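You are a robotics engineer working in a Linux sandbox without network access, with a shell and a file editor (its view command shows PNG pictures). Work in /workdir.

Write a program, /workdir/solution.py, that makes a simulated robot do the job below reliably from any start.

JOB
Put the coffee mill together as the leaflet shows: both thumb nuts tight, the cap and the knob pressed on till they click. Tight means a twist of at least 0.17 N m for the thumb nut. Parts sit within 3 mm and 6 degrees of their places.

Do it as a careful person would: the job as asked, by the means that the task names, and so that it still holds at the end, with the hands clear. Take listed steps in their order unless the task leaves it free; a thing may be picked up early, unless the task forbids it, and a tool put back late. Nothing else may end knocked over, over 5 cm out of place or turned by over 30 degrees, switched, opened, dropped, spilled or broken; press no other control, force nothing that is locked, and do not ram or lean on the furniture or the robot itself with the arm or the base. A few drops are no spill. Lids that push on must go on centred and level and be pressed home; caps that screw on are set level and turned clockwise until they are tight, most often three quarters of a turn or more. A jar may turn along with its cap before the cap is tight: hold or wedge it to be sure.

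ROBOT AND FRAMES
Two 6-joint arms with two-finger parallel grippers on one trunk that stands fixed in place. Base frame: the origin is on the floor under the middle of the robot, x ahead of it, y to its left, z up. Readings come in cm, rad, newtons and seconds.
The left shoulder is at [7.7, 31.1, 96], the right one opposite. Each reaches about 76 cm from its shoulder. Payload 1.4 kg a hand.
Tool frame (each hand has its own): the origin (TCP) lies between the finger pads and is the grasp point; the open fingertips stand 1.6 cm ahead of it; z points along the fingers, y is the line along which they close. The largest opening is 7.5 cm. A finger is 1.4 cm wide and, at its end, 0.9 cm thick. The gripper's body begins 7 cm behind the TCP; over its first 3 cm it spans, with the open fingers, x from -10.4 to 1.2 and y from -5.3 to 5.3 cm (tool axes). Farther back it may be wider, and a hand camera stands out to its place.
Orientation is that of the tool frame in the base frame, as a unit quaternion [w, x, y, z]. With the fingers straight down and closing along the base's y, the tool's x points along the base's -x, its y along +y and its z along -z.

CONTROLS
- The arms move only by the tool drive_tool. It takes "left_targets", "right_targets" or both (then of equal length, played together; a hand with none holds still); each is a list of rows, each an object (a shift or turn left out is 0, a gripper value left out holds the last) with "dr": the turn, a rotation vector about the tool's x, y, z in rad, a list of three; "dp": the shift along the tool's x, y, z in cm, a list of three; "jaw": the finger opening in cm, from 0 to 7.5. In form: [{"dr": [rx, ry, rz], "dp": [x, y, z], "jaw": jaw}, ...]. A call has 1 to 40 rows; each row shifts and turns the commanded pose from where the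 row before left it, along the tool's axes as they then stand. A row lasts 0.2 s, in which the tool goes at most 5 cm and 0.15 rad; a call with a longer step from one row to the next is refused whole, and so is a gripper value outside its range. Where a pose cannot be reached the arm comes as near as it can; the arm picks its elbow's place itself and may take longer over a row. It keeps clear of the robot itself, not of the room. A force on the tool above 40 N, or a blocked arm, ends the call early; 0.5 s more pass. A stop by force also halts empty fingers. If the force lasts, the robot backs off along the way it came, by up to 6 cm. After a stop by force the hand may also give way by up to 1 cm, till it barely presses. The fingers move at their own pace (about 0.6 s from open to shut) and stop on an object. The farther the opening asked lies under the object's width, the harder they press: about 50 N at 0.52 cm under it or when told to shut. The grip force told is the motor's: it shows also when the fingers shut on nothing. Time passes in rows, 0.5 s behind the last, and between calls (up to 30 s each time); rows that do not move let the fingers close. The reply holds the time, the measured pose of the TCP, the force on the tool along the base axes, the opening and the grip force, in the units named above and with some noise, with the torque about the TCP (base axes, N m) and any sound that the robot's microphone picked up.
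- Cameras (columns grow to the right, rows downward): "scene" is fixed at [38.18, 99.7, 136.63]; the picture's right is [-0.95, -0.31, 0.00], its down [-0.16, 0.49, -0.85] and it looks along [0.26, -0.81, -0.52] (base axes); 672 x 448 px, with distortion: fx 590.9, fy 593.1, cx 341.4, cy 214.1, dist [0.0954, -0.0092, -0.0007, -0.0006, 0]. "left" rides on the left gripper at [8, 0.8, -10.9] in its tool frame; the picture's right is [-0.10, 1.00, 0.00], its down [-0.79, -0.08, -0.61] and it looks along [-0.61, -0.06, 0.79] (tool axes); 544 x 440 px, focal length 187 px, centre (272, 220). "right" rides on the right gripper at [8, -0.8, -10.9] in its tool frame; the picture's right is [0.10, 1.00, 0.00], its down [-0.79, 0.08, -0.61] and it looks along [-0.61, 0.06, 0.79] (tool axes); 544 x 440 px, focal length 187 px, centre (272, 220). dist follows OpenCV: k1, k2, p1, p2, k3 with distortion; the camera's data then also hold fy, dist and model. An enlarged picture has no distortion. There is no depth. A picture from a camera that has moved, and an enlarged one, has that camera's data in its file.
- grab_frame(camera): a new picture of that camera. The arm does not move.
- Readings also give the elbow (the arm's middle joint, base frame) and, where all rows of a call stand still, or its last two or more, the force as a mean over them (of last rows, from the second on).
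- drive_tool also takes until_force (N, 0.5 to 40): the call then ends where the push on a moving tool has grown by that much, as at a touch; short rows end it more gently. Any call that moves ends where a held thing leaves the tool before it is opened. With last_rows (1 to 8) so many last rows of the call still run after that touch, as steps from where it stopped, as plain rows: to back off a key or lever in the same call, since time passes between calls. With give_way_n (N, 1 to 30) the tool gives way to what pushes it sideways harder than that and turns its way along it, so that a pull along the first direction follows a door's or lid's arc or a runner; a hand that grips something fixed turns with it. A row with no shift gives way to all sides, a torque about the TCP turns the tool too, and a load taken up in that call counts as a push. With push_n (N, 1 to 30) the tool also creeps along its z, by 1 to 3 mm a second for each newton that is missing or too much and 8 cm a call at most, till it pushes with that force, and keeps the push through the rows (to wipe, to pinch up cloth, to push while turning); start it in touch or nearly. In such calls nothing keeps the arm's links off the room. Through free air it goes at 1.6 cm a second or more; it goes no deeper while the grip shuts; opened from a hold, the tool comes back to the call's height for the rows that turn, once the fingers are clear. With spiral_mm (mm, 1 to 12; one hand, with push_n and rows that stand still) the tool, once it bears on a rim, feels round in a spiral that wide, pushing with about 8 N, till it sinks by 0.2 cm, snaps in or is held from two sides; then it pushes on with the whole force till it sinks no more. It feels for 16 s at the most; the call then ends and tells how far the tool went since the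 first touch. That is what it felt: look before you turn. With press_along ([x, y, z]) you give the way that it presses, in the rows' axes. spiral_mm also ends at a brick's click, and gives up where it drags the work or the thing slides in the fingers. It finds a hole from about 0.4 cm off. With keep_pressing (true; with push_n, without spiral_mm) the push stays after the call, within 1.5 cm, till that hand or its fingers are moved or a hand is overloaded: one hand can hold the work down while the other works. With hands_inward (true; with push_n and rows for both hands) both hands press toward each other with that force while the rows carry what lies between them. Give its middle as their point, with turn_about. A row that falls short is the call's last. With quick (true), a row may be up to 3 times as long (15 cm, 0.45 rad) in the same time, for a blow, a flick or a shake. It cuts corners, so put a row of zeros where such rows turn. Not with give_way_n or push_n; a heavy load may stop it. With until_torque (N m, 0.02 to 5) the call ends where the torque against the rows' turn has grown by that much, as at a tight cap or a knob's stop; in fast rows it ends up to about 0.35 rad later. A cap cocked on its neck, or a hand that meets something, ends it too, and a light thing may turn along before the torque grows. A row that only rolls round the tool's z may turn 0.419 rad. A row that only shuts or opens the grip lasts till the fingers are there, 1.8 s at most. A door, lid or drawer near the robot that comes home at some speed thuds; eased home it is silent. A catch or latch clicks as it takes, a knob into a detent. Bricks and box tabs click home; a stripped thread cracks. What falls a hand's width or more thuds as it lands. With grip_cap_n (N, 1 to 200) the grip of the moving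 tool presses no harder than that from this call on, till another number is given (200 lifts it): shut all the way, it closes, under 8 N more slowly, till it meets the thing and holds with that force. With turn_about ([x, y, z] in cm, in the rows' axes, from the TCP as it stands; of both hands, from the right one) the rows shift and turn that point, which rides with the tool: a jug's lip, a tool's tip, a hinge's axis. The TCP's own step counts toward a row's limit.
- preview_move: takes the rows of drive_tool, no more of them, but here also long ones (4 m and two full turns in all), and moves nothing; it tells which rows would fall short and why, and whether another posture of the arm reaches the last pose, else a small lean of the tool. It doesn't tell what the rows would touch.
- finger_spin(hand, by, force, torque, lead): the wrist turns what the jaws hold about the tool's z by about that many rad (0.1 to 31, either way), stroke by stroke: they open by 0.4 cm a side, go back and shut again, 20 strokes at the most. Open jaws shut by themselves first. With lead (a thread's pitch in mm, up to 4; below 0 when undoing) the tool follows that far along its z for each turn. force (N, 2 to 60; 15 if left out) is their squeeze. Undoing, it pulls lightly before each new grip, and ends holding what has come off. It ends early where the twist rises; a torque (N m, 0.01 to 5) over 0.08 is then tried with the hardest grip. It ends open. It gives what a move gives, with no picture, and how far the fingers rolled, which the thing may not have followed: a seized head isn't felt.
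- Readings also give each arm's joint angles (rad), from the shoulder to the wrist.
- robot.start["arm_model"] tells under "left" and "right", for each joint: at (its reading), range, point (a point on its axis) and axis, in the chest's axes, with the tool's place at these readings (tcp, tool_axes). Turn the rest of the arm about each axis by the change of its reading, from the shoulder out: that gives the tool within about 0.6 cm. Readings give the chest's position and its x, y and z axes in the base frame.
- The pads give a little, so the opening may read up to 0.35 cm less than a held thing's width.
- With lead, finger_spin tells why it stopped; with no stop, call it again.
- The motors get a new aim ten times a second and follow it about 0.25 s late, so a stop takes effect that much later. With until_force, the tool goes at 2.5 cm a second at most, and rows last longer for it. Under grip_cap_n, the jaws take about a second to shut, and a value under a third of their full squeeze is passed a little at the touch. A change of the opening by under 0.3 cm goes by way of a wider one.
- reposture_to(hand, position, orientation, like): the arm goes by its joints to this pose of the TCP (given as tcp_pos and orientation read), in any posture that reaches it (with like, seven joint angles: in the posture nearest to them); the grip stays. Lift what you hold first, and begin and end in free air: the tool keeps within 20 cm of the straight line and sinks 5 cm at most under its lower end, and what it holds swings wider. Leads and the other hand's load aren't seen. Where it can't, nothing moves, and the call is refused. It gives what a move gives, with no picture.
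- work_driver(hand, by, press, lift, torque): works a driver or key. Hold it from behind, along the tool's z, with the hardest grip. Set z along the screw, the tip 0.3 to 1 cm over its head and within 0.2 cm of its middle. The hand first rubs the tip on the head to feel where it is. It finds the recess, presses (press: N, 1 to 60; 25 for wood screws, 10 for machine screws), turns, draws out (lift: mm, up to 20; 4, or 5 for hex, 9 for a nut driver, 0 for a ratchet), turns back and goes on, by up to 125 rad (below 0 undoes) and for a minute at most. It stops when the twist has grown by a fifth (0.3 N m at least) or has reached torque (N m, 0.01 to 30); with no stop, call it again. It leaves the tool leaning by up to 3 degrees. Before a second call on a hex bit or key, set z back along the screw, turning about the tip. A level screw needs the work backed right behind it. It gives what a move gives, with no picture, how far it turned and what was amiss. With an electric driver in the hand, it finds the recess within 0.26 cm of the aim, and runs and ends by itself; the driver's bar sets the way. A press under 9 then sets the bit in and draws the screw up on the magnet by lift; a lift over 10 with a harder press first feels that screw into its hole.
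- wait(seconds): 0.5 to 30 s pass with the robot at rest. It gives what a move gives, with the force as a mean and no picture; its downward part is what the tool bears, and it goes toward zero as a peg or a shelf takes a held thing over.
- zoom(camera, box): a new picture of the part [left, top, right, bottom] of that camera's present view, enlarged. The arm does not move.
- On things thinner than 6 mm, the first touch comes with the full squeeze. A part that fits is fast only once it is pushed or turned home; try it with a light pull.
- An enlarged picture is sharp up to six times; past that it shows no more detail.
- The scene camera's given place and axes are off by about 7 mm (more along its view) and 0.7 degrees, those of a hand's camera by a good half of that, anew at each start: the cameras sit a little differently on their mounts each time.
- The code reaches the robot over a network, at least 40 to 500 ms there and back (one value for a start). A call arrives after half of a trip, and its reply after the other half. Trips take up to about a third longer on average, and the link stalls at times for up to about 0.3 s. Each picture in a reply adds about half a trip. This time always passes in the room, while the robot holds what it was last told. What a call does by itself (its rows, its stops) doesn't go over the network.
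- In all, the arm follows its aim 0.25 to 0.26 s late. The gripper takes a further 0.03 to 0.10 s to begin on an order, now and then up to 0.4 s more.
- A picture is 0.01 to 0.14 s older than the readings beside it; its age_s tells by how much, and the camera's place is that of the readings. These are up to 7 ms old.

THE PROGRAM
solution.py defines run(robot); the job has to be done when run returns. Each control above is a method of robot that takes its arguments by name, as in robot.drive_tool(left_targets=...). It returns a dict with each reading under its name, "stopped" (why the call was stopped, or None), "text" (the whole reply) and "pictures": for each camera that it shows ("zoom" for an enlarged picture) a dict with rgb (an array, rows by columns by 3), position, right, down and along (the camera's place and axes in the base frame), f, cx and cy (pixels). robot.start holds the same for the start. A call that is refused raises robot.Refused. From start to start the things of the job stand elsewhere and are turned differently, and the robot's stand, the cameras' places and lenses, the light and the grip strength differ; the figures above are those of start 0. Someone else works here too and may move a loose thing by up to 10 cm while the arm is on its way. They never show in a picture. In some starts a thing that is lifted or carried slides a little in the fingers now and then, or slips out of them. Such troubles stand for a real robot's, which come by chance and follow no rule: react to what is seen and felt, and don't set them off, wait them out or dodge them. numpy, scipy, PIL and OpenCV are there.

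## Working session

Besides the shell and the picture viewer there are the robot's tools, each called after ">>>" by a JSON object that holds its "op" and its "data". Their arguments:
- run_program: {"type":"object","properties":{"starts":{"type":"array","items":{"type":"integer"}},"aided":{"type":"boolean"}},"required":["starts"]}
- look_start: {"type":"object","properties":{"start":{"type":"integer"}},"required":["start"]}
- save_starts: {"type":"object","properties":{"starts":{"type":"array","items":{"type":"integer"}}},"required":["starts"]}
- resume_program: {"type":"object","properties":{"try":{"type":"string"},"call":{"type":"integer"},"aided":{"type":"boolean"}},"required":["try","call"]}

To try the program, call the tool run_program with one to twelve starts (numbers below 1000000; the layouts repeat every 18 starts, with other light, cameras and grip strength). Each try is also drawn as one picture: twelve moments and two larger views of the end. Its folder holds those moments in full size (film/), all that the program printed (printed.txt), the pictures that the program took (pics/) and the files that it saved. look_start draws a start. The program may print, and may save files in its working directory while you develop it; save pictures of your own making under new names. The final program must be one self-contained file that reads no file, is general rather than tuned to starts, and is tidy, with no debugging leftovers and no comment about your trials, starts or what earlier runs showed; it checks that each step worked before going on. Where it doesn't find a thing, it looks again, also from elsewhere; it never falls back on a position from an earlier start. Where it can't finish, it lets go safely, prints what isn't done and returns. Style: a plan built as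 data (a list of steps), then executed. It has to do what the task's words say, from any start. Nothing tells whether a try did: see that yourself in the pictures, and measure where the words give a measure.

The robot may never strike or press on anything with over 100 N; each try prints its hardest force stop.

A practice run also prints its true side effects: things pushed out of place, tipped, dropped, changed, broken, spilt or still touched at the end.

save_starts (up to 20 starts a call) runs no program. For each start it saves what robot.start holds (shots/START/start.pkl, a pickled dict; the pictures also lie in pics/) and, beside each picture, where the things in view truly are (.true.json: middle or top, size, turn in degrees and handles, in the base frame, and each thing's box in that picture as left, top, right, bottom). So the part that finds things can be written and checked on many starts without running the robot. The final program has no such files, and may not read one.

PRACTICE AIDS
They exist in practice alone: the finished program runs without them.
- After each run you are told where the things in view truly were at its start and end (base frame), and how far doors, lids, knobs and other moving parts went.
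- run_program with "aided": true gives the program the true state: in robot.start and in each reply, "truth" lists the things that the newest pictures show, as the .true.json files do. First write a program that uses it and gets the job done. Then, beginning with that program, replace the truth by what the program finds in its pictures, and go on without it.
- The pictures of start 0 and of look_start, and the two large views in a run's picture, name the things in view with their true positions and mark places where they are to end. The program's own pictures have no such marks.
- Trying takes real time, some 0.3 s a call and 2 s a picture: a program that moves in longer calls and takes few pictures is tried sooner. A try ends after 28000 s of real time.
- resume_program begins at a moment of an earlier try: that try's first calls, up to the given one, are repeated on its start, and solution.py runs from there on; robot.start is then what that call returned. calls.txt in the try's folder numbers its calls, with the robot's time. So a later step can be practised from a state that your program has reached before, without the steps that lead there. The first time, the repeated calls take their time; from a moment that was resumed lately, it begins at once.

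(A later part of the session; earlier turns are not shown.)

```bash
cd /workdir; cat src/h_scout.py src/i_hands.py src/j_fit.py
```

```text
# ---------------------------------------------------------------- looking round

class Scout(Planner):
    """Takes the cameras to where they can find things."""

    def get_bearings(self):
        """Finds the cameras on the hands, then the mill and a tray on each side of it."""
        for arm in self.arms:
            side = np.sign(arm.base[1])
            views = [tool_pose((x, side * y, 101), -side * heading * DEG, tilt * DEG)
                     for x, y, heading, tilt in ((36, 22, 15, 25), (32, 26, 30, 32), (33, 15, 0, 32), (38, 32, 45, 25))]
            self.try_views(arm, views, lambda: (self.place_camera(arm), self.find_mill(arm)))
        for arm in self.arms:
            middle = self.beside_mill(arm)
            views = [self.viewpoint(arm, middle, arm.azimuth(middle) + aside * DEG, distance, 32, 30)
                     for aside, distance in ((0, 30), (25, 32), (-25, 32), (0, 24))]
            self.try_views(arm, views, lambda: self.find_tray(arm))
            self.look_over(arm, self.trays[-1].place, 0)

    def try_views(self, arm, views, action):
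        for attempt, view in enumerate(views, 1):
            try:
                self.travel(arm, view, OPEN)
                return action()
            except Trouble:
                if attempt == len(views):
                    raise

    def missing(self):
        return [kind for kind in KINDS.values() for _ in range(kind.count - sum(part.kind is kind for part in self.parts))]

    def look_over(self, arm, middle, aside):
        """Searches the bench round a place for the parts whose places are not known."""
        view = self.viewpoint(arm, middle, arm.azimuth(middle) + aside * DEG, 28, 31, 30)
        if size_of(gap_between(arm.T, view)) > 6:
            self.travel(arm, view, OPEN)
        self.orient(arm)
        picture = arm.picture(middle + 3 * UP, 17)
        for kind in self.missing():
            self.find_part(arm, kind, picture, middle, 17)

    def find(self, kind):
        """A loose part of the kind, looked for from more and more places if none is known."""
        places = [(arm, tray.place, aside) for aside in (0, 25, -25) for arm, tray in zip(self.arms, self.trays)]
        places += [(arm, self.mill.place + (ahead, math.copysign(out, arm.base[1]), 0), 0)
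                   for ahead, out in ((-10, 8), (-8, 40), (10, 12)) for arm in self.arms]
        for arm, middle, aside in places + [(None, None, None)]:
            part = next((part for part in self.parts if part.kind is kind and not part.seat), None)
            if part:
                return part
            if arm is None:
                raise Trouble(f"the {kind.name} is nowhere to be seen")
            try:
                self.look_over(arm, middle, aside)
            except Trouble:
                continue


# ---------------------------------------------------------------- handling parts

GRIP_FORCE = 40


def carrying(arm, T):
    """The tool pose that has the held part at T."""
    return T @ inv(arm.held.T)


class Handler(Scout):
    """Picks parts up, keeps track of them in the fingers and puts them down."""

    def reach_for(self, arm, part, hold, jaw):
        """Brings the open fingers round a part, looking at it once more on the way."""
        self.travel(arm, shifted(backed(part.T @ hold, 4.5), 1.5 * UP), OPEN if not part.seat else jaw)
        self.orient(arm)
        if self.examine(arm, part, 0.6) < 0.5:
            self.parts.remove(part)
            raise Trouble(f"the {part.name} is not where it was")
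        target = part.T @ hold
        arm.move(shifted(backed(target, 1.5), 0.5 * UP), jaw=jaw, step=2)
        arm.move(shifted(target, 0.1 * UP), step=0.7)
        arm.settle(target, 0.2, 0.13, 1.5, apply(arm.T, FINGER_CORNER))

    def grip(self, part, grasp):
        arm, kind = grasp.arm, part.kind
        part.T = grasp.source
        jaw = min(kind.width + 2.6, OPEN)
        self.reach_for(arm, part, grasp.hold, jaw)
        if not -0.6 < arm.shut(GRIP_FORCE) - kind.width < 0.35:
            arm.open(jaw)
            self.withdraw(arm)
            raise Trouble(f"the fingers did not get hold of the {kind.name}")
        part.attach(arm.tool)
        arm.held = part
        part.T = shifted(part.T, (0, -apply(part.T, kind.grip)[1], 0))

    def pick(self, part, grasp, lift):
        self.grip(part, grasp)
        grasp.arm.move(shifted(grasp.arm.T, lift), step=1.2)
        self.inspect(grasp.arm)

    @staticmethod
    def in_hand(part, slide):
        """What is known of a held part: the pads centre it and keep it parallel, but it may slide and swing between them."""
        about = part.T @ pose(part.kind.grip)
        to_tool = np.kron(np.eye(2), part.T[:3, :3])
        to_tool[:3, 3:] = np.cross(np.eye(3), about[:3, 3] - part.T[:3, 3]).T @ part.T[:3, :3]
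        return part.T, to_tool.T @ spread([slide, 0.06, slide], [2, 10 * slide, 2]) @ to_tool

    def inspect(self, arm):
        """Finds from an enlarged picture how the part sits in the fingers."""
        part, first, results = arm.held, arm.held.T, []
        picture = arm.picture(apply(part.world, part.shape.middle), part.shape.reach + 0.8)
        down = -arm.T[2, :3] * (1, 0, 1)
        for slide, swing in itertools.product((0, 0.45, 0.9), (0, 12, -12)):
            part.T = shifted(turned(first, (0, swing * DEG, 0), apply(first, part.kind.grip)), slide * down)
            fit = Fit([(picture, part)], {part: self.in_hand(part, 0.25)}, self.screens, 0.35)
            results.append((fit.match(part) - 0.03 * bool(slide or swing), part.T))
        match, part.T = max(results, key=lambda result: result[0])
        return match

    def release(self, arm):
        part = arm.held
        arm.relax()
        part.attach(None)
        arm.held = None
        arm.follow([arm.T], min(part.kind.width + 1.2, OPEN), free=False)
        self.withdraw(arm)

    @staticmethod
    def withdraw(arm):
        arm.move(backed(arm.T, 1.5), step=0.8, free=False)
        arm.move(shifted(backed(arm.T, 2.5), UP))
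        arm.open()

    def put_down(self, arm, T):
        self.travel(arm, carrying(arm, shifted(T, 2.5 * UP)))
        self.orient(arm)
        self.inspect(arm)
        arm.move(carrying(arm, shifted(T, 0.4 * UP)), step=1)
        arm.settle(carrying(arm, shifted(T, 0.4 * UP)), 0.5, 0.3, 1.5, arm.held.place)
        arm.follow([carrying(arm, shifted(T, 0.15 * UP)), carrying(arm, T)], free=False, push=-(1.5 + arm.held.kind.weight) * UP)
        part = arm.held
        self.release(arm)
        part.T = pose(self.on_floor(part.place)[0], yaw_of(part.T))
        self.orient(arm)
        self.examine(arm, part, 0.5)

    def set_aside(self, arm):
        """Puts the held part down wherever there is room for it and for the hand."""
        part = arm.held
        for spot, turn in itertools.product(self.free_spots(part), range(0, 360, 30)):
            T, obstacles = pose(spot, turn * DEG), self.obstacles(part)
            if self.comfort(arm, [carrying(arm, T)], part.kind.width + 2, obstacles) > 0 and \
                    self.room(part.kind.skin, [shifted(T, 0.2 * UP)], obstacles).min() > 0.15:
                return self.put_down(arm, T)
        raise Trouble(f"there is no room to put the {part.name} down")

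    def fetch(self, kind, goal, way_out):
        """Gets a part into a hand that can also take it to a goal, by way of a nearer spot if need be."""
        part = self.find(kind)
        lift = UP * (3.0 if kind.name == "spindle" else 2.0)
        sources = {arm: self.ways_to_hold(arm, part, part.T, lift) for arm in self.arms}
        goals = {arm: self.ways_to_hold(arm, part, goal, way_out) for arm in self.arms}
        grasps = [grasp for arm in self.arms if (grasp := self.best_grasp(arm, kind, sources[arm], goals[arm]))]
        if not grasps:
            first, second = self.relay(part, sources, goals, lift)
            self.pick(part, first, lift)
            self.put_down(first.arm, first.goal)
            grasps = [self.best_grasp(second, kind, self.ways_to_hold(second, part, part.T, lift), goals[second])]
        grasp = max(grasps, key=lambda grasp: grasp.score)
        self.pick(part, grasp, lift)
        return grasp.arm

    def relay(self, part, sources, goals, lift):
        """A grasp that moves the part to a spot from which an arm can take it on, and that arm."""
        kind = part.kind
        for spot in self.free_spots(part)[:8]:
            for turn in (0, 45, 90, 135) if kind.period > 90 else (0,):
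                T = pose(spot, yaw_of(part.T) + turn * DEG)
                if self.room(kind.skin, [shifted(T, 0.2 * UP)], self.obstacles(part)).min() < 0.15:
                    continue
                ways = {arm: self.ways_to_hold(arm, part, T, lift) for arm in self.arms}
                for first, second in itertools.product(self.arms, repeat=2):
                    grasp = self.best_grasp(first, kind, sources[first], ways[first])
                    if grasp and self.best_grasp(second, kind, ways[second], goals[second]):
                        return grasp, second
        raise Trouble(f"no hand can take the {kind.name} to its place")


# ---------------------------------------------------------------- putting the mill together

@dataclass(frozen=True)
class Seat:
    """Where a part belongs. Distances are in cm along the way in, counted back from the seat."""

    part: str
    guide: str          # the thing in whose frame the position is given
    position: tuple
    clear: float        # from here on the part touches nothing
    mouth: float        # here the close fit begins
    loose: float = 0.0  # it slides as far as here, and has to be pushed, pressed or screwed on the rest of the way
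    way: tuple = (0, 0, -1)
    nose: tuple = (0, 0, 0)     # the point of the part that goes in first


class Fitter(Handler):
    """Takes parts to their seats."""

    def guide(self, seat):
        return next(body for body in self.solids if body.name == seat.guide)

    def part_in(self, seat):
        return next((part for part in self.parts if part.seat is seat), None)

    def way(self, seat):
        return self.guide(seat).world[:3, :3] @ seat.way

    def at(self, seat, distance, like=None):
        """The part's pose at a distance from its seat; of those that look the same, the one turned most like a pose."""
        T = self.guide(seat).world @ pose(np.subtract(seat.position, np.multiply(distance, seat.way)))
        if like is None:
            return T
        turn, period = yaw_of(inv(T) @ like), KINDS[seat.part].period * DEG
        return T @ pose(turn=turn - wrap(turn, period) if period else turn)

    def distance(self, part, seat):
        return float((self.at(seat, 0)[:3, 3] - part.place) @ self.way(seat))

    def sight(self, arm, seat):
        """Measures with both cameras where the held part is, and the thing that it goes on."""
        part, guide = arm.held, self.guide(seat)
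        point = apply(part.world, seat.nose) + self.way(seat) * np.clip(self.distance(part, seat) - seat.mouth - 1, -1, 1)
        radius = max(3.2, 1.1 * part.shape.reach * (part.name != "spindle"))
        marks = {part, self.mill, guide} | {body for body in self.parts if body.parent is guide and guide is not self.mill}
        pictures = [arm.picture()] + [hand.picture(point, radius + 1.5 * (hand is not arm)) for hand in self.arms]
        priors = {hand.tool: hand.prior() for hand in self.arms}
        priors[part] = self.in_hand(part, 0.15)
        if guide is not self.mill:
            priors[guide] = guide.T, spread(0.05, [1, 1, 3])
        fit = Fit(list(itertools.product(pictures, marks)), priors, self.screens, 0.45)
        for hand in self.arms:
            hand.learn(fit)
        return fit

    def present(self, arm, seat):
        """Carries the held part to just before the mouth of its seat."""
        part, obstacles = arm.held, self.obstacles(arm.held)
        like = max(part.kind.twins(self.at(seat, 0)), key=lambda T: self.comfort(
            arm, [carrying(arm, self.at(seat, d, T)) for d in (seat.loose, seat.clear + 2)], part.kind.width + 2, obstacles))

        def tool(distance):
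            return carrying(arm, self.at(seat, distance, like))

        def nose():
            return apply(part.world, seat.nose)

        self.make_way(arm, [tool(seat.loose)])
        self.travel(arm, tool(seat.clear + 2))
        self.watch(arm.other, [tool(seat.loose)])
        self.orient(arm)
        self.inspect(arm)
        self.sight(arm, seat)
        arm.settle(tool(seat.clear + 1.6), 0.2, 0.5, 1.5, nose(), self.way(seat))
        if seat.clear > seat.mouth:
            arm.move(tool(seat.mouth + 3), step=1.5)
            arm.settle(tool(seat.mouth + 2.5), 0.15, 0.5, 1.0, nose(), self.way(seat))
        arm.move(tool(seat.mouth + 0.6), step=0.6)

    def insert(self, arm, seat):
        """Lines the held part up and slides it in. Where it catches, it draws back a little and lines it up anew."""
        part, like = arm.held, arm.held.world
        start = min(seat.mouth + 0.4, self.distance(part, seat))
        for attempt in range(7):
            self.sight(arm, seat)
            way = self.way(seat)
            aside = 0.08 * (attempt > 1) * rot(way * 2.5 * attempt) @ self.mill.T[:3, 0]

            def tool(distance):
                return shifted(carrying(arm, self.at(seat, distance, like)), aside)

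            if start > seat.mouth:
                arm.settle(tool(start), 0.07, 0.25, 1.0, apply(part.world, seat.nose), way)
                if abs(way[2]) > 0.5:
                    arm.settle(tool(max(start - 1, seat.loose)), 0.07, 0.2, 2.0, apply(part.world, seat.nose), way, tries=1)
            left = seat.loose + self.feed(arm, tool(seat.loose), way, part.kind.weight * abs(way[2]) + 2.5)
            if left < seat.mouth - 0.4:
                part.seat = seat
            if left < seat.loose + 0.3:
                return
            start = left + 0.5 if part.seat else seat.mouth + 0.4
            arm.move(tool(start + 0.2), step=0.5, free=False)
        raise Trouble(f"the {part.name} does not go in")

    @staticmethod
    def feed(arm, home, way, force):
        """Moves the tool leg by leg to a pose, pushing lightly where it is held up and at the end; tells what is left."""
        def left():
            return float((home[:3, 3] - arm.T[:3, 3]) @ way)

        while left() > 0.35:
            before = left()
            goal = max(0.15, before - 1.2)
            arm.move(shifted(home, -goal * way), step=0.45, free=False)
            if left() > goal + 0.45 or left() > before - 0.1:
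                before, across = left(), unit(np.cross(way, (1, 0.3, 0.2)))
                circle = [0.15 * rot(way * k * math.pi / 4) @ across for k in range(8)] + [np.zeros(3)]
                arm.follow([shifted(home, shift - before * way) for shift in circle], free=False, push=force * way)
                if left() > before - 0.25:
                    return left()
        arm.follow([shifted(home, -0.5 * left() * way)] * 2, free=False, push=force * way)
        return left()

    def locate(self, arm, part, seat):
        """Looks for a part that no hand holds along the way into its seat; tells how far out it is, or None."""
        self.orient(arm)
        way, shape = self.way(seat), part.shape
        far = float(np.clip(self.distance(part, seat), seat.loose, seat.clear)) + 0.6
        middle = apply(self.at(seat, far / 2), shape.middle)
        pictures = [hand.picture(middle, shape.reach + far / 2 + 0.5) for hand in self.arms]
        distances, like, results = np.arange(0, far, 0.08), part.world, []
        part.T = self.at(seat, far / 2, like)
        outlines = [outline for picture in pictures if len(outline := Outline(picture, part, self.screens)) > 10]
        scores = sum(len(outline) * outline.scores(np.outer(far / 2 - distances, way), 0.1) for outline in outlines)
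        for distance in {0.0, seat.loose, distances[np.argmax(scores)]}:
            part.T = self.at(seat, distance, like)
            fit = Fit([(picture, part) for picture in pictures], {part: (part.T, spread(0.15, 2))}, self.screens, 0.3)
            results.append((fit.match(part), part.T))
        match, part.T = max(results, key=lambda result: result[0])
        return self.distance(part, seat) if match > 0.45 else None

    def take_hold(self, part, seat):
        """Grips a part that is already on its way into its seat."""
        ways = {arm: self.ways_to_hold(arm, part, part.T, self.way(seat) * (self.distance(part, seat) - seat.loose))
                for arm in self.arms}
        grasps = [grasp for arm in self.arms if (grasp := self.best_grasp(arm, part.kind, ways[arm], ways[arm]))]
        if not grasps:
            raise Trouble(f"no hand can get at the {part.name}")
        grasp = max(grasps, key=lambda grasp: grasp.score)
        self.grip(part, grasp)
        return grasp.arm

    def bring(self, seat):
        """Slides a part into a seat, from wherever it is, and tells the arm that holds it."""
        arm = next((arm for arm in self.arms if arm.held), None)
        if arm is None and self.part_in(seat):
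            arm = self.take_hold(self.part_in(seat), seat)
        elif arm is None:
            arm = self.fetch(KINDS[seat.part], self.at(seat, seat.loose), -self.way(seat) * (seat.clear - seat.loose + 2))
        if not arm.held.seat:
            self.present(arm, seat)
        self.insert(arm, seat)
        return arm

    def confirm(self, arm, part, seat, distance):
        """Checks that a part which has been let go is within a distance of its seat."""
        found = self.locate(arm, part, seat)
        if found is None:
            self.parts.remove(part)
            raise Trouble(f"the {part.name} is not to be seen in its place")
        part.seat = seat
        if found > distance + (0.6 if distance else 0.25):
            raise Trouble(f"the {part.name} is {found - distance:.1f} cm short of its place")
```

```bash
cd /workdir; cat src/k_steps.py src/z_run.py; cat build.py devhook.py devmore.py rp.py dry.py lg.sh
```

```text
# ---------------------------------------------------------------- the kinds of step

PITCH = 0.08            # of the studs' thread
TURNING_JAW = 3.15      # the opening with which the fingers swing back round a nut
TIGHT = 0.17            # N m
TWIST_OF_JOINTS = 0.07  # what the joints' friction adds to the twist that is read


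class Assembler(Fitter):
    """Each public method is a kind of step. It checks its work, and may be called again after trouble."""

    def fit(self, seat):
        """Puts a part on as far as it slides."""
        part = self.part_in(seat)
        if not part or part.parent or self.distance(part, seat) > seat.loose + 0.25:
            arm = self.bring(seat)
            part = arm.held
            if part.name == "crank":
                self.square_up(arm, seat)
            self.release(arm)
            self.confirm(arm, part, seat, seat.loose)
        if part.name == "spindle":
            part.T = self.at(seat, 0) @ pose(turn=wrap(yaw_of(inv(self.at(seat, 0)) @ part.T), math.pi / 2))
        if not seat.loose:
            part.attach(self.guide(seat))

    def push_home(self, seat):
        """Pushes the grounds cup in by its knob, with shut fingers."""
        part, way, arm = self.part_in(seat), self.way(seat), self.left
        home = finger_pose(FINGER_NOSE, apply(self.at(seat, 0), (0, -2.67, 1.6)), yaw_of(self.at(seat, 0)) + math.pi / 2, 44 * DEG)
        out = self.distance(part, seat)
        self.travel(arm, shifted(home, -way * (out + 1.5)), 0.4)
        self.orient(arm)
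        arm.settle(shifted(home, -way * (out + 0.7)), 0.2, 0.4, 2, arm.T[:3, 3], way)
        part.T = self.at(seat, self.feed(arm, home, way, 5))
        arm.move(shifted(arm.T, -3 * way + 3 * UP), jaw=OPEN)
        self.confirm(arm, part, seat, 0)
        part.attach(self.mill)

    def press_on(self, seat):
        """Puts a part on its pin and presses harder and harder till it clicks."""
        arm = self.bring(seat)
        part, start = arm.held, arm.T
        for force in range(5, 33, 3):
            reply = arm.follow([start] * 2, free=False, push=-force * UP)
            LOG('press', force, self.distance(part, seat), G(gap_between(start, arm.T, part.place)), arm.force)
            if "click" in reply["text"]:
                break
        arm.relax()
        self.square_up(arm, seat)
        self.release(arm)
        self.confirm(arm, part, seat, 0)
        if "click" not in reply["text"]:
            raise Trouble(f"the {part.name} did not click")
        part.attach(self.guide(seat))

    def square_up(self, arm, seat):
        """Turns the spindle, by the part in hand, till the crank points along the mill."""
        spindle = next(part for part in self.parts if part.name == "spindle")
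        crank = next(part for part in self.parts if part.name == "crank")
        for _ in range(3):
            self.sight(arm, seat)
            error = wrap(yaw_of(self.mill.T) - yaw_of(crank.world))
            LOG('square', error / DEG)
            if abs(error) < 2 * DEG or seat.part == "spindle cap":
                return
            arm.move(turned(arm.T, error * UP, spindle.place), step=0.4, free=False)
            spindle.T = spindle.T @ pose(turn=error)

    def tighten(self, seat):
        """Runs a nut down with a light grip, stroke by stroke, then turns it with a firm one till it is tight."""
        nut = self.part_in(seat)
        strokes = [(arm, tilt, *self.stroke(arm, nut, tilt, TURNING_JAW)) for arm in self.arms for tilt in (35, 45, 55)]
        arm, tilt, high, low = max(strokes, key=lambda s: min(s[2] - s[3], 106 * DEG) - 0.3 * s[1] * DEG)
        spare = max(0.0, high - low - 94 * DEG) / 2
        high, low, hold = high - spare, low + spare, nut.kind.hold(0, tilt)
        LOG('stroke', arm.side, tilt, high / DEG, low / DEG)

        def tool(heading):
            return pose(self.at(seat, self.distance(nut, seat))[:3, 3], heading) @ hold

        def swing(end, rate=0.14, **options):
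            start = heading_of(arm.T)
            headings = np.linspace(start, end, int(abs(end - start) / rate) + 2)[1:]
            arm.follow([tool(heading) for heading in headings], free=False, **options)

        def run_down(count):
            for _ in range(count):
                swing(high, jaw=TURNING_JAW, jaw_first=True)
                try:
                    swing(low, jaw=0, jaw_first=True, grip_cap_n=12, push=-1.5 * UP)
                except Slipped:
                    return True
                nut.T = shifted(nut.T, -UP * PITCH * (high - low) / (2 * math.pi))
                LOG('  run', round(arm.twist(nut.place), 2), arm.jaw, arm.force, G(gap_between(tool(low), arm.T, nut.place))[:3])
                if arm.twist(nut.place) > 0.15:
                    return True
            return False

        def pull_tight():
            swing(high, jaw=TURNING_JAW, jaw_first=True)
            arm.shut(36)
            twists = []
            for heading in np.arange(high - 6 * DEG, low, -6 * DEG):
                try:
                    swing(heading, 0.04)
                except Slipped:
                    LOG('slipped')
                twists.append(arm.twist(nut.place) - TWIST_OF_JOINTS)
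                if sum(twist > TIGHT for twist in twists) > 4 or twists[-1] > 0.5:
                    break
            LOG('  firm', np.array(twists))
            return sum(twist > TIGHT for twist in twists) > 2 or max(twists) > 0.5

        middle = (high + low) / 2
        self.make_way(arm, [tool(high), tool(middle), tool(low)])
        nut.T = pose(nut.place, middle)
        self.reach_for(arm, nut, hold, TURNING_JAW)
        for _ in range(14):
            height = self.distance(nut, seat)
            count = int(np.clip((height - 0.05) / PITCH * 2 * math.pi / (high - low), 2, 7))
            if (run_down(count) or height < 0.08) and pull_tight():
                break
            self.gauge(arm, nut, seat)
        else:
            raise Trouble("the thumb nut does not get tight")
        arm.relax()
        swing(middle, jaw=TURNING_JAW, jaw_first=True)
        self.withdraw(arm)
        self.confirm(arm, nut, seat, 0)
        nut.attach(self.mill)

    def gauge(self, arm, nut, seat):
        """Measures how high the nut between the fingers is, and where the hand is."""
        pictures = arm.picture(), arm.picture(nut.place + UP, 3.2)
        nut.T = self.at(seat, self.distance(nut, seat))
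        priors = {arm.tool: arm.prior(), nut: (nut.T, spread([0.02, 0.02, 0.1], 0.5))}
        fit = Fit(list(itertools.product(pictures, (self.mill, nut))), priors, self.screens, 0.45)
        arm.learn(fit)
        LOG('gauge', self.distance(nut, seat), fit.match(nut))

    def recover(self, seat, trouble):
        """After trouble, gets the hands into a state from which the step can be tried again."""
        if "other arm" in str(trouble):
            self.berth += 2
        for arm in self.arms:
            part = arm.held
            if part and (isinstance(trouble, Slipped) or arm.jaw < part.kind.width - 0.6):
                self.release(arm)
                self.confirm(arm, part, seat, seat.clear)
            elif not part and arm.jaw < OPEN - 0.3:
                arm.open(min(arm.jaw + 0.8, OPEN))
                self.withdraw(arm)

    def stand_down(self):
        """Lets go of anything that is still held, where it is safe, and takes the hands clear."""
        for arm in self.arms:
            with contextlib.suppress(Trouble):
                if arm.held and arm.held.seat:
                    self.release(arm)
                elif arm.held:
                    self.set_aside(arm)
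            with contextlib.suppress(Trouble):
                self.rest(arm)


# ---------------------------------------------------------------- the plan

ATTEMPTS = 5


def build_plan():
    """The leaflet's pictures in their order, as (kind of step, seat)."""
    cup = Seat("grounds cup", "mill", (0, -5.5, 1.52), clear=8.6, mouth=8.6, loose=4.1, way=(0, 1, 0), nose=(0, 8.6, 1.8))
    nuts = [Seat("thumb nut", "mill", (x, 0, 9.85), clear=1.37, mouth=1.37, loose=0.62) for x in (-STUD_X, STUD_X)]
    return [
        ("fit", cup),
        ("push_home", cup),
        ("fit", Seat("spindle", "mill", (0, 0, 6.1), clear=3.4, mouth=1.8)),
        ("fit", Seat("cone burr", "spindle", (0, 0, 2.12), clear=11.7, mouth=11.7)),
        ("fit", Seat("ring burr", "mill", (0, 0, POCKET_FLOOR), clear=12.1, mouth=1.55)),
        ("fit", Seat("coil spring", "spindle", (0, 0, 5.7), clear=8.1, mouth=8.1)),
        ("fit", Seat("hopper", "mill", (0, 0, MILL_TOP), clear=10.6, mouth=1.8)),
        *[(action, nut) for nut in nuts for action in ("fit", "tighten")],
        ("fit", Seat("hopper cover", "spindle", (0, 0, 8.25), clear=5.55, mouth=5.55)),
        ("fit", Seat("setting ring", "spindle", (0, 0, 10.35), clear=3.45, mouth=3.45)),
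        ("fit", Seat("crank", "spindle", (0, 0, 11.55), clear=2.25, mouth=2.25)),
        ("press_on", Seat("spindle cap", "spindle", (0, 0, 12.85), clear=0.95, mouth=0.95, loose=0.25)),
        ("press_on", Seat("crank knob", "crank", (CRANK_PIN_X, 0, CRANK_BAR), clear=1.8, mouth=1.8, loose=0.25)),
    ]


def execute(bench, plan):
    """Does the steps in their order, each in a few attempts at most; tells those that are not done."""
    for number, (action, seat) in enumerate(plan):
        for _ in range(ATTEMPTS):
            try:
                getattr(bench, action)(seat)
                break
            except Trouble as trouble:
                print(f"{action} {seat.part}: {trouble}")
                with contextlib.suppress(Trouble):
                    bench.recover(seat, trouble)
        else:
            return plan[number:]
    return []


def run(robot):
    bench, plan = Assembler(robot), build_plan()
    try:
        bench.get_bearings()
        plan = execute(bench, plan)
    except Trouble as trouble:
        print(trouble)
    bench.stand_down()
    print("Not done: " + ", ".join(f"{action} {seat.part}" for action, seat in plan) if plan else "The mill is put together.")
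import glob,sys
src=''.join(open(f).read() for f in sorted(glob.glob('/workdir/src/*.py')))
if len(sys.argv)>1:
    src+='\n\nDEV_ARGS=%r\n'%(sys.argv[2:],)+open('/workdir/devhook.py').read()
open('/workdir/solution.py','w').write(src)
# ======== dev hooks
import pickle, time, sys, os, traceback, builtins
np.set_printoptions(precision=2,suppress=True,linewidth=200)
_log=open('log.txt','w'); _calls=[0]; _clock=[0.]
def LOG(*a): builtins.print(f'[{_calls[0]} {_clock[0]:.0f}s]',*a,file=_log,flush=True)
def print(*a): LOG('PRINT',*a); builtins.print(*a) if not str(a[0]).startswith(' ') and os.environ.get('REPLAY') is None and _say else None
_say=True
class Proxy:
    def __init__(s,robot):
        s._r=robot; s.start=robot.start; s.Refused=robot.Refused; s._f=open('replies.pkl','wb') if not isinstance(robot,Replay) else None
        s._keep('start',{},robot.start)
    def _keep(s,name,kw,r):
        if not s._f: return
        r=dict(r); r['pictures']={k:{**v,'rgb':cv2.imencode('.png',v['rgb'],[cv2.IMWRITE_PNG_COMPRESSION,1])[1]} for k,v in r.get('pictures',{}).items()}
        pickle.dump((name,kw,r),s._f); s._f.flush()
    def __getattr__(s,name):
        def call(**kw):
            r=getattr(s._r,name)(**kw); _calls[0]+=1; _clock[0]=r.get('clock',_clock[0]); s._keep(name,kw,r)
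            extra=[l for l in r.get('text','').split('\n') if not l.startswith(('left_','right_','clock','chest','left joints','right joints')) and l.strip()]
            if name=='drive_tool' and (extra or r.get('stopped')): LOG('   TEXT',extra,r.get('stopped'))
            return r
        return call
class Replay:
    class Refused(Exception): pass
        s.f=open(path,'rb'); s.start=s.next()[2]
    def next(s):
        name,kw,r=pickle.load(s.f)
        for v in r['pictures'].values(): v['rgb']=cv2.imdecode(v['rgb'],1)
        return name,kw,r
    def __getattr__(s,name):
        def call(**kw):
            n,_,r=s.next()
            if n!=name: raise SystemExit(f'replay diverged at {_calls[0]}: wanted {name}, had {n}')
            return r
        return call
def overlay(outlines,name,flip=True):
    pics=[]
    for o in outlines:
        if o.picture not in pics: pics.append(o.picture)
    ims=[]
    for p in pics:
        im=(255*np.clip(p.rgb[:,:,::-1]/max(60,np.quantile(p.rgb[::4,::4],.995)),0,1)**.65).astype(np.uint8).copy()
        for o in outlines:
            if o.picture is p:
                t=o.misfit(Fit.noise(o)+.3)[1]
                for (u,v),tt in zip(o.project()[1],t): cv2.circle(im,(int(u*16),int(v*16)),13,(0,255,0) if tt>.5 else (255,0,255),-1,cv2.LINE_AA,4)
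        ims.append(im[::-1,::-1])
    if ims:
        os.makedirs('ov',exist_ok=True); cv2.imwrite(f'ov/{_calls[0]:04d}_{name.replace(" ","_")}.jpg',np.hstack(ims),[cv2.IMWRITE_JPEG_QUALITY,88])
_last={}
_fit_init=Fit.__init__
def _fi(s,*a,**k): _fit_init(s,*a,**k); _last['fit']=s
Fit.__init__=_fi
def hook(cls,name,after):
    if not hasattr(cls,name): return
    f=getattr(cls,name)
    def g(s,*a,**k):
        t=time.process_time(); r=f(s,*a,**k); _last['cpu']=time.process_time()-t; after(s,r,*a,**k); return r
    setattr(cls,name,g)
_learn=Arm.learn
def _l(s,fit):
    before=s.prior()[0]; seen=s.T; _learn(s,fit); g=gap_between(before,seen)
    LOG('  learn',s.side,'surprise',g[:3],g[3:]/DEG,'rest',norm(gap_between(seen,s.T)[:3]).__round__(3),{b.name:round(fit.match(b),2) for b in fit.support})
    overlay(fit.outlines,'learn_'+s.side) if 'ovl' in DEV_ARGS else None
Arm.learn=_l
hook(Arm,'play',lambda s,r,aims,*a,**k:LOG('   play',s.side,len(aims),'at',s.T[:3,3],'lag',s.lag/DEG,'sag',s.sag/DEG,'F',s.force,'jaw',s.jaw))
_settle=Arm.settle
def _s(s,target,side,ahead,turn,point,*a,**k):
    ride=apply(inv(s.T),point); n=_calls[0]; r=_settle(s,target,side,ahead,turn,point,*a,**k)
    LOG('  settle',r,_calls[0]-n,gap_between(s.T,target,apply(s.T,ride))*[1,1,1,57.3,57.3,57.3]); return r
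Arm.settle=_s
hook(Bench,'place_camera',lambda s,r,arm:LOG('camera',arm.side,arm.camera.T[:3,3],round(_last['fit'].match(arm.fingers),2)))
hook(Bench,'find_part',lambda s,r,arm,kind,*a,**k:LOG('find',kind.name,None if r is None else r.place,'cpu %.1f'%_last['cpu']))
def _ex(s,r,arm,part,*a,**k):
    f=_last['fit']; 
    if not f.outlines: return
    p=f.outlines[-1].picture; pts=apply(part.world,part.kind.skin); pts=pts[~part.shape.hides(apply(inv(part.world),p.camera.place),part.kind.skin)]
    LOG('  examine',part.name,round(r,2),part.place,round(yaw_of(part.world)/DEG,1),'hue',np.median(hues(p.read(p.smooth,p.project(pts)[None])[0]),axis=0)); overlay(f.outlines,'examine_'+part.name)
hook(Bench,'examine',_ex)
exec(open('/workdir/devmore.py').read())
_run=run
def run(robot):
    t=time.process_time()
    try: _run(Proxy(robot))
    except Exception: LOG(traceback.format_exc()); builtins.print(traceback.format_exc()[-130:])
    LOG('cpu',time.process_time()-t)
if __name__=='__main__' and os.environ.get('REPLAY'): run(Replay(os.environ['REPLAY']))
import types,io
def G(g): return np.r_[g[:3],g[3:]/DEG]
def _mod():
    m=types.ModuleType(__name__); m.__dict__.update(globals()); sys.modules[__name__]=m
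_named={**{'k'+k:v for k,v in KINDS.items()},**{'s'+k:v.shape for k,v in KINDS.items()},**{k:v for k,v in globals().items() if isinstance(v,Shape)}}
class _P(pickle.Pickler):
    def persistent_id(s,o):
        if isinstance(o,Proxy): return 'robot'
        if isinstance(o,(Shape,Kind,Seat)): return next((k for k,v in _named.items() if v is o),None)
def save_state(bench,name):
    if __name__!='__main__': _mod()
    os.makedirs('st',exist_ok=True)
    with open(f'st/{_calls[0]}.pkl','wb') as f: _P(f).dump(bench)
    LOG('STATE',name,_calls[0])
def load_state(path,robot=None):
    class U(pickle.Unpickler):
        def persistent_load(s,k): return robot if k=='robot' else _named[k]
        def find_class(s,m,n): return globals()[n] if n in globals() and m in('<run_path>','__main__','solution') else super().find_class(m,n)
    return U(open(path,'rb')).load()
def before(cls,name,f0):
    if not hasattr(cls,name): return
    f=getattr(cls,name)
    def g(s,*a,**k): f0(s,*a,**k); return f(s,*a,**k)
    setattr(cls,name,g)
PLAN=build_plan(); build_plan=lambda:PLAN
_named.update({'seat%d'%k:st[1] for k,st in enumerate(PLAN)})
def _pre(action):
    def f(s,seat): s.dev_step=[k for k,st in enumerate(PLAN) if st[0]==action and st[1] is seat][0]; save_state(s,seat.part); LOG('=== STEP',action,seat.part)
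    return f
if 'quick' in DEV_ARGS:
    def _t(s,seat): s.part_in(seat).attach(s.mill)
    Assembler.tighten=_t
for _a in {a for a,_ in PLAN}: before(Assembler,_a,_pre(_a))
before(Handler,'grip',lambda s,part,g:LOG('pick',part.name,g.arm.side,'score %.2f'%g.score,'tilt %.0f'%(180-lean_of(g.hold)/DEG),'heads',np.array([heading_of(g.source@g.hold),heading_of(g.goal@g.hold)])/DEG))
hook(Planner,'route',lambda s,r,arm,*a:LOG(' route',arm.side,[T[:3,3].round().tolist() for T in r],'cpu %.1f'%_last['cpu']))
def inhand(arm):
    p=arm.held; T=inv(pose(arm.T[:3,3],heading_of(arm.T)))@p.world; c=apply(inv(pose(arm.T[:3,3],heading_of(arm.T))),apply(arm.T,FINGER_CORNER))
    return np.r_[apply(T,p.kind.grip)-c,T[:2,2]/DEG,yaw_of(T)/DEG]
def _ins(s,r,arm,*a,**k): LOG('  inspect',r,'inhand',inhand(arm)); overlay(_last['fit'].outlines,'inspect')
hook(Handler,'inspect',_ins)
def inmill(s,T): T=inv(s.mill.T)@T; return np.r_[T[:3,3],T[:2,2]/DEG,yaw_of(T)/DEG]
def _si(s,r,arm,step,*a,**k):
    f=_last['fit']; LOG('  sight',{b.name:[round(float(t.mean()),2) for t in v] for b,v in f.support.items()},'inhand',inhand(arm),'part',inmill(s,arm.held.world),'guide',inmill(s,s.guide(step).world)); overlay(f.outlines,'sight')
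hook(Assembler,'sight',_si)
_feed=Fitter.feed
def _fd(arm,*a):
    r=_feed(arm,*a); LOG('  feed %.2f'%r,arm.force); return r
Fitter.feed=staticmethod(_fd)
def _ch(s,r,arm,part,*a,**k): LOG('CHECK',part.name,r and round(r,2),round(_last['fit'].match(part),2),inmill(s,part.world)); overlay(_last['fit'].outlines,'check')
hook(Assembler,'locate',_ch)
_state=[a for a in DEV_ARGS if a.endswith('.pkl')]
if _state:
    def run(robot):
        bench=load_state(_state[0],robot); _calls[0]=int(os.path.basename(_state[0])[:-4])
        execute(bench,PLAN[bench.dev_step:])
_exp=[a for a in DEV_ARGS if a.endswith('.py')]
if _exp:
    exec(open(_exp[0]).read())
    def run(robot):
        bench=load_state(_state[0],robot); _calls[0]=int(os.path.basename(_state[0])[:-4])
        experiment(bench,robot)
# offline helper: load dev build + a state, replay from that state.  exec(open('rp.py').read()); b=resume('021_start0',284)
import os,sys,builtins,subprocess,glob
os.makedirs('/tmp/w',exist_ok=True); os.chdir('/tmp/w'); os.environ['REPLAY']=''
_s=''.join(open(f).read() for f in sorted(glob.glob('/workdir/src/*.py')))+"\n\nDEV_ARGS=['quick']*('QUICK' in os.environ)\n"+open('/workdir/devhook.py').read()
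exec(compile(_s,'sol','exec')); print=builtins.print
def resume(run,call):
    r=Replay(f'/workdir/runs/{run}/replies.pkl')
    for _ in range(call): pickle.load(r.f)
    _calls[0]=call
    return load_state(f'/workdir/runs/{run}/st/{call}.pkl',Proxy(r))
class Stop(Exception): pass
def until(b,cls,name,call):
    """runs the plan till cls.name is entered at or after a call number; gives its args"""
    f=getattr(cls,name)
    def g(*a,**k):
        if _calls[0]>=call: raise Stop(a)
        return f(*a,**k)
    setattr(cls,name,g); global save_state; save_state=lambda *a:None
    try: execute(b,PLAN[b.dev_step:])
    except Stop as e: return e.args[0]
    finally: setattr(cls,name,f)
def show(fit,name):
    overlay(fit.outlines,name); f=sorted(glob.glob(f'ov/*_{name}.jpg'),key=os.path.getmtime)[-1]; os.replace(f,f'/workdir/v/{name}.jpg')
# dry run of the whole plan with a perfect robot: tests planning only.  python dry.py LAYOUT [seed for moved parts]
exec(open('/workdir/ideal.py').read())
def LOG(*a): pass
def G(g): return g
stats={'rows':0,'rests':0,'blind':0,'mingap':99}
def follow(s,poses,jaw=None,free=True,push=(0,0,0),**o):
    for T in poses:
        q=s.joints_for(T,s.q)
        if q is None: raise Trouble(f'the {s.side} arm does not reach that far')
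        s.q=s.aim=q; stats['rows']+=1
    stats['mingap']=min(stats['mingap'],s.gap_to_other(s.q))
    s.tool.T=s.calibration.predict(s.q)[0]
    if jaw is not None: setjaw(s,jaw)
    return {'text':'click'}
def setjaw(s,j): s.jaw=j; s.fingers.shape=hand_shape(j)
Arm.follow=follow; Arm.relax=lambda s:None; Arm.open=lambda s,w=OPEN:setjaw(s,w)
Arm.settle=lambda s,T,*a,**k:bool(follow(s,[T]))
Arm.picture=lambda *a,**k:None; Arm.learn=lambda *a:None; Arm.twist=lambda *a:.6
class Fit:
    def __init__(s,*a,**k): pass
_g=Handler.grip
def grip(s,part,g):
    Arm.shut=lambda a,f:(setjaw(a,part.kind.width),part.kind.width)[1]
    notes.append(f'{part.name[-6:]}:{g.arm.side[0]}{180-lean_of(g.hold)/DEG:.0f}({g.score:.1f})'); _g(s,part,g)
Handler.grip=grip
Bench.orient=lambda *a:None; Bench.examine=lambda *a:1; Handler.inspect=lambda *a:1; Fitter.sight=lambda *a:None
Assembler.gauge=lambda *a:None
def locate(s,arm,part,seat):
    if s.action!='fit': part.T=s.at(seat,0)
    return s.distance(part,seat)
Fitter.locate=locate
def feed(arm,home,*a): follow(arm,[home]); return 0
Fitter.feed=staticmethod(feed)
_w=Planner.watch
def watch(s,arm,work):
    _w(s,arm,work); d=norm((arm.camera.place-s.mill.place)[:2])
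    if arm.T[2,3]>99.9 and arm.T[0,3]<31: notes.append('BLIND')
    elif d>36: notes.append('w%.0f'%d)
Planner.watch=watch
i=int(sys.argv[1]); b=ideal(i); notes=[]; t=time.process_time()
for arm in b.arms: follow(arm,[tool_pose((40,arm.base[1],100),0,.5)])
rng=np.random.default_rng(int(os.environ['MOVE'])) if 'MOVE' in os.environ else None
first,last=map(int,os.environ.get('STEPS','0,99').split(','))
assemble(b,first)
def displace(name):
    p=next(p for p in b.parts if p.name==name and not p.seat)
    for _ in range(200):
        a=rng.uniform(0,6.28); T=pose(b.on_floor(p.place+rng.uniform(3,10)*np.array([np.cos(a),np.sin(a),0]))[0],yaw_of(p.T)+rng.normal(0,.1))
        if b.room(p.kind.skin,[shifted(T,.1*UP)],b.obstacles(p))[:-1].min()>0.05 and b.room(p.kind.skin,[T],[o for o in b.solids if o is not p])[:-1].min()>1: p.T=T; return
try:
    for b.action,seat in PLAN[first:last]:
        if rng and b.action in('fit','press_on') and seat.part!='spindle' and rng.random()<.5: displace(seat.part); notes.append('*')
        getattr(b,b.action)(seat)
    b.stand_down(); res='ok'
except Trouble as e:
    res=f'FAIL {b.action} {seat.part}: {e}'; tb=sys.exc_info()[2]; names=[]
    while tb.tb_next: tb=tb.tb_next; names.append(tb.tb_frame.f_code.co_name)
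    L=tb.tb_frame.f_locals
    if 'nodes' in L:
        a=L['arm']; print(names,'nodes',[T[:3,3].round().tolist() for T in L['nodes']],'reached',L['reached'],'ends',[round(r,2) for _,r in L['ends']],'apart',L['apart'],'other',a.other.T[:3,3],'gap',a.gap_to_other(a.joints_for(L['goal'])),heading_of(a.T)/DEG,heading_of(L['goal'])/DEG)
        for T in (a.T,L['goal']): print({o.name:round(r,2) for o,r in zip(L['obstacles']+[Body('table')],b.room(L['points'],[T],L['obstacles'])[:,0]) if r<3})
print(i,res,'rows',stats['rows'],'gap %.1f'%stats['mingap'],'cpu %.0f'%(time.process_time()-t),' '.join(notes))
#!/bin/bash
# lg.sh run from to
awk -v a=$2 -v b=$3 '{n=substr($1,2)+0; if($1~/^\[/) c=n; if(c>=a&&c<=b) print}' /workdir/runs/$1/log.txt | grep -v -E "${4:-zzzz}" | sed -E 's/ +/ /g; s/\[ /[/g; s/ \]/]/g' | cut -c1-${W:-210}
```

View /workdir/start0/pics/000_scene.png

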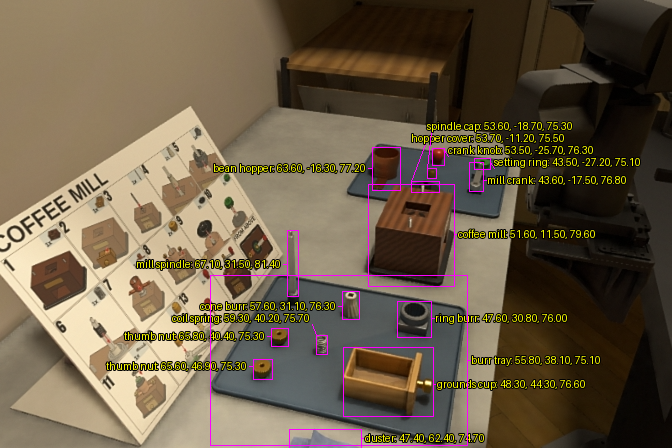

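```bash
cd /workdir; ls runs | tail -12; ls runs/021_start12 runs/021_start12/st; cat ed.py ideal.py; ls v | head -50; ls exp
```

```text
018_start6
019_start1
019_start12
019_start6
019_start9
020_start12
021_start0
021_start10
021_start12
021_start15
021_start5
021_start6
runs/021_start12:
calls.txt
film
film.png
log.txt
ov
pics
printed.txt
replies.pkl
solution.py
st

runs/021_start12/st:
102.pkl
111.pkl
145.pkl
188.pkl
243.pkl
288.pkl
29.pkl
335.pkl
369.pkl
39.pkl
412.pkl
454.pkl
491.pkl
534.pkl
568.pkl
578.pkl
588.pkl
598.pkl
78.pkl
92.pkl
def sub(p,a,b,n=1):
    p='/workdir/src/'+p; s=open(p).read(); assert s.count(a)>=1,(p,a); open(p,'w').write(s.replace(a,b) if n==0 else s.replace(a,b,n))
def cut(p,a,b,new):
    p='/workdir/src/'+p; s=open(p).read(); i=s.index(a); j=s.index(b,i) if b else len(s); open(p,'w').write(s[:i]+new+s[j:])
# offline bench built from the truth of a layout (no robot)
import glob,pickle,sys,types,time,os
_src=''.join(open(f).read() for f in sorted(glob.glob('/workdir/src/*.py')))
exec(compile(_src,'solution_src','exec'))
np.set_printoptions(precision=2,suppress=True,linewidth=200)
TRUTH=pickle.load(open('/workdir/truth0.pkl','rb'))
START=pickle.load(open('/workdir/shots/0/start.pkl','rb'))
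NAMES={'mill spindle':'spindle','bean hopper':'hopper','mill crank':'crank'}
def ideal(i):
    b=Assembler(types.SimpleNamespace(start=START))
    for t in TRUTH[i]:
        n=NAMES.get(t['name'],t['name'])
        if 'yaw' not in t: continue
        T=pose((*t['centre'][:2],t['foot_top_z'][0]),t['yaw']*DEG)
        if n=='coffee mill': b.mill=Body('mill',MILL,T)
        elif 'tray' in n: b.trays.append(Body('tray',TRAY,T))
        elif n in KINDS:
            k=KINDS[n]; b.add(Part(k,T@pose(-k.shape.middle*[1,1,0])))
    if len(b.trays)<2:
        cap=next(p for p in b.parts if p.name=='spindle cap'); T=cap.T@pose((-0.5,0,-0.5)); b.trays.append(Body('tray',TRAY,T))
    b.trays.sort(key=lambda t:-t.place[1])
    return b
PLAN=build_plan()
def assemble(b,upto):
    for action,seat in PLAN[:upto]:
        p=b.part_in(seat) or next(p for p in b.parts if p.name==seat.part and not p.seat)
        p.T=b.at(seat,seat.loose if action=='fit' else 0); p.seat=seat
a.jpg
a.png
b.png
c.png
nut1.py
nut2.py
nut3.py
rays.py
```

```bash
cd /workdir; W=200 ./lg.sh 021_start15 437 520 "play|route|learn|settle" | head -60; grep -h -E "inspect" runs/021_*/log.txt | awk '{print}' | sed -E 's/ +/ /g' | awk -F'inhand' '{print $2}' | tr -d '[]' | awk '{if ($1>0.45||$1<-0.15||$3>0.25||$3<-0.3) print}' | head -30
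```

```text
[437 724s] CHECK setting ring 0.04 0.59 [0.16 0.13 16.55 1.38 0.73 117.74]
[437 724s] STATE crank 437
[437 724s] === STEP fit crank
[437 724s] pick crank left score 1.43 tilt 40 heads [-51.22 -52.16]
[441 740s] examine crank 0.76 [45.43 -21.23 75.53] -79.0 hue [0.03 -0.12]
[449 752s] inspect 0.7404740587840082 inhand [0.72 -0.03 -0.03 2.75 0.99 -22.01]
[455 763s] inspect 0.7137322095310643 inhand [0.78 -0.01 -0.01 0.01 -1.38 -22.13]
[458 763s] sight {'spindle': [0.45, 0.66, 0.18], 'crank': [0.42, 0.57, 0.43], 'setting ring': [0.74, 0.73, 0.71], 'mill': [0.8], 'hopper cover': [0.71, 0.71, 0.78]} inhand [0.76 -0.02 0.01 -1.4 -0.79 
[463 772s] sight {'spindle': [0.54, 0.63, 0.18], 'crank': [0.48, 0.56, 0.42], 'setting ring': [0.73, 0.7, 0.7], 'mill': [0.78], 'hopper cover': [0.69, 0.74, 0.75]} inhand [0.86 0.01 -0.04 0.04 -0.7 -1
[469 784s] feed 0.87 [1.2 -1.2 2.1]
[473 785s] sight {'spindle': [0.48, 0.66, 0.6], 'crank': [0.42, 0.6, 0.48], 'setting ring': [0.75, 0.65, 0.42], 'mill': [0.78], 'hopper cover': [0.63, 0.62, 0.75]} inhand [0.59 -0. 0.04 1.72 0.75 -18.
[476 794s] feed 0.95 [1.4 -1.3 1.2]
[480 795s] sight {'spindle': [0.46, 0.69, 0.62], 'crank': [0.39, 0.59, 0.49], 'setting ring': [0.76, 0.72, 0.43], 'mill': [0.76], 'hopper cover': [0.64, 0.63, 0.76]} inhand [0.53 0. 0.06 -0.32 -0.09 -
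[482 803s] feed 0.94 [1.8 0. 2.3]
[486 804s] sight {'spindle': [0.44, 0.69, 0.57], 'crank': [0.3, 0.59, 0.42], 'setting ring': [0.79, 0.7, 0.45], 'mill': [0.77], 'hopper cover': [0.64, 0.67, 0.78]} inhand [0.55 0. 0.07 -0.66 -0.01 -18
[489 813s] feed 1.00 [1.6 -1.7 2.2]
[493 814s] sight {'spindle': [0.38, 0.64, 0.57], 'crank': [0.29, 0.58, 0.46], 'setting ring': [0.74, 0.71, 0.41], 'mill': [0.77], 'hopper cover': [0.6, 0.63, 0.77]} inhand [0.67 0.02 0.04 -1.19 -1.6 -
[498 825s] feed -0.03 [0.2 -0.8 1.7]
[501 825s] sight {'spindle': [0.47, 0.5, 0.34], 'crank': [0.51, 0.52, 0.39], 'setting ring': [0.75, 0.62, 0.13], 'mill': [0.75, 0.71, 0.74], 'hopper cover': [0.61, 0.7, 0.74]} inhand [0.77 -0. -0.01 0
[501 825s] square 5.400830272664215
[505 830s] sight {'spindle': [0.43, 0.57, 0.51], 'crank': [0.56, 0.56, 0.49], 'setting ring': [0.78, 0.7, 0.31], 'mill': [0.75, 0.86, 0.78], 'hopper cover': [0.62, 0.72, 0.77]} inhand [0.78 -0.01 -0.0
[505 830s] square 0.22611103300515273
[513 840s] CHECK crank None 0.27 [-0.22 0.06 17.65 -1.31 0.4 3.57]
[513 840s] PRINT fit crank: the crank is not to be seen in its place
[513 840s] STATE crank 513
[513 840s] === STEP fit crank
[516 846s] find crank None cpu 8.3
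[519 860s] find crank None cpu 8.3
 -0.18 0.01 0.07 0.67 0.23 -0.06
  -0.31 -0.01 -0.18 -1.01 0.49 -75.53
  -0.26 -0.01 -0.19 1.11 -0.37 -76.39
  0.22 -0. 0.32 1.8 -0.1 0.08
  0.15 -0.01 0.35 0.37 0.27 -0.03
  0.52 -0.02 -0.03 -2.33 -0.16 0.22
  0.55 -0.01 -0.04 0.9 0.46 -24.62
  0.64 -0. -0.08 0.75 0.78 -24.37
  0.36 0. 0.31 -0.8 -0.24 0.26
  0.54 -0. 0.18 3.16 -0.57 0.62
  0.21 0.02 -0.39 -0.21 -0.56 0.2 
  0.33 0.01 -0.43 -0.05 0.95 0.21
  0.72 -0.03 -0.03 2.75 0.99 -22.01
  0.78 -0.01 -0.01 0.01 -1.38 -22.13
 -0.17 -0. -0.2 0.52 -0.15 0.42
 -0.26 -0. 0.18 11.92 -2.16 -0.09
```

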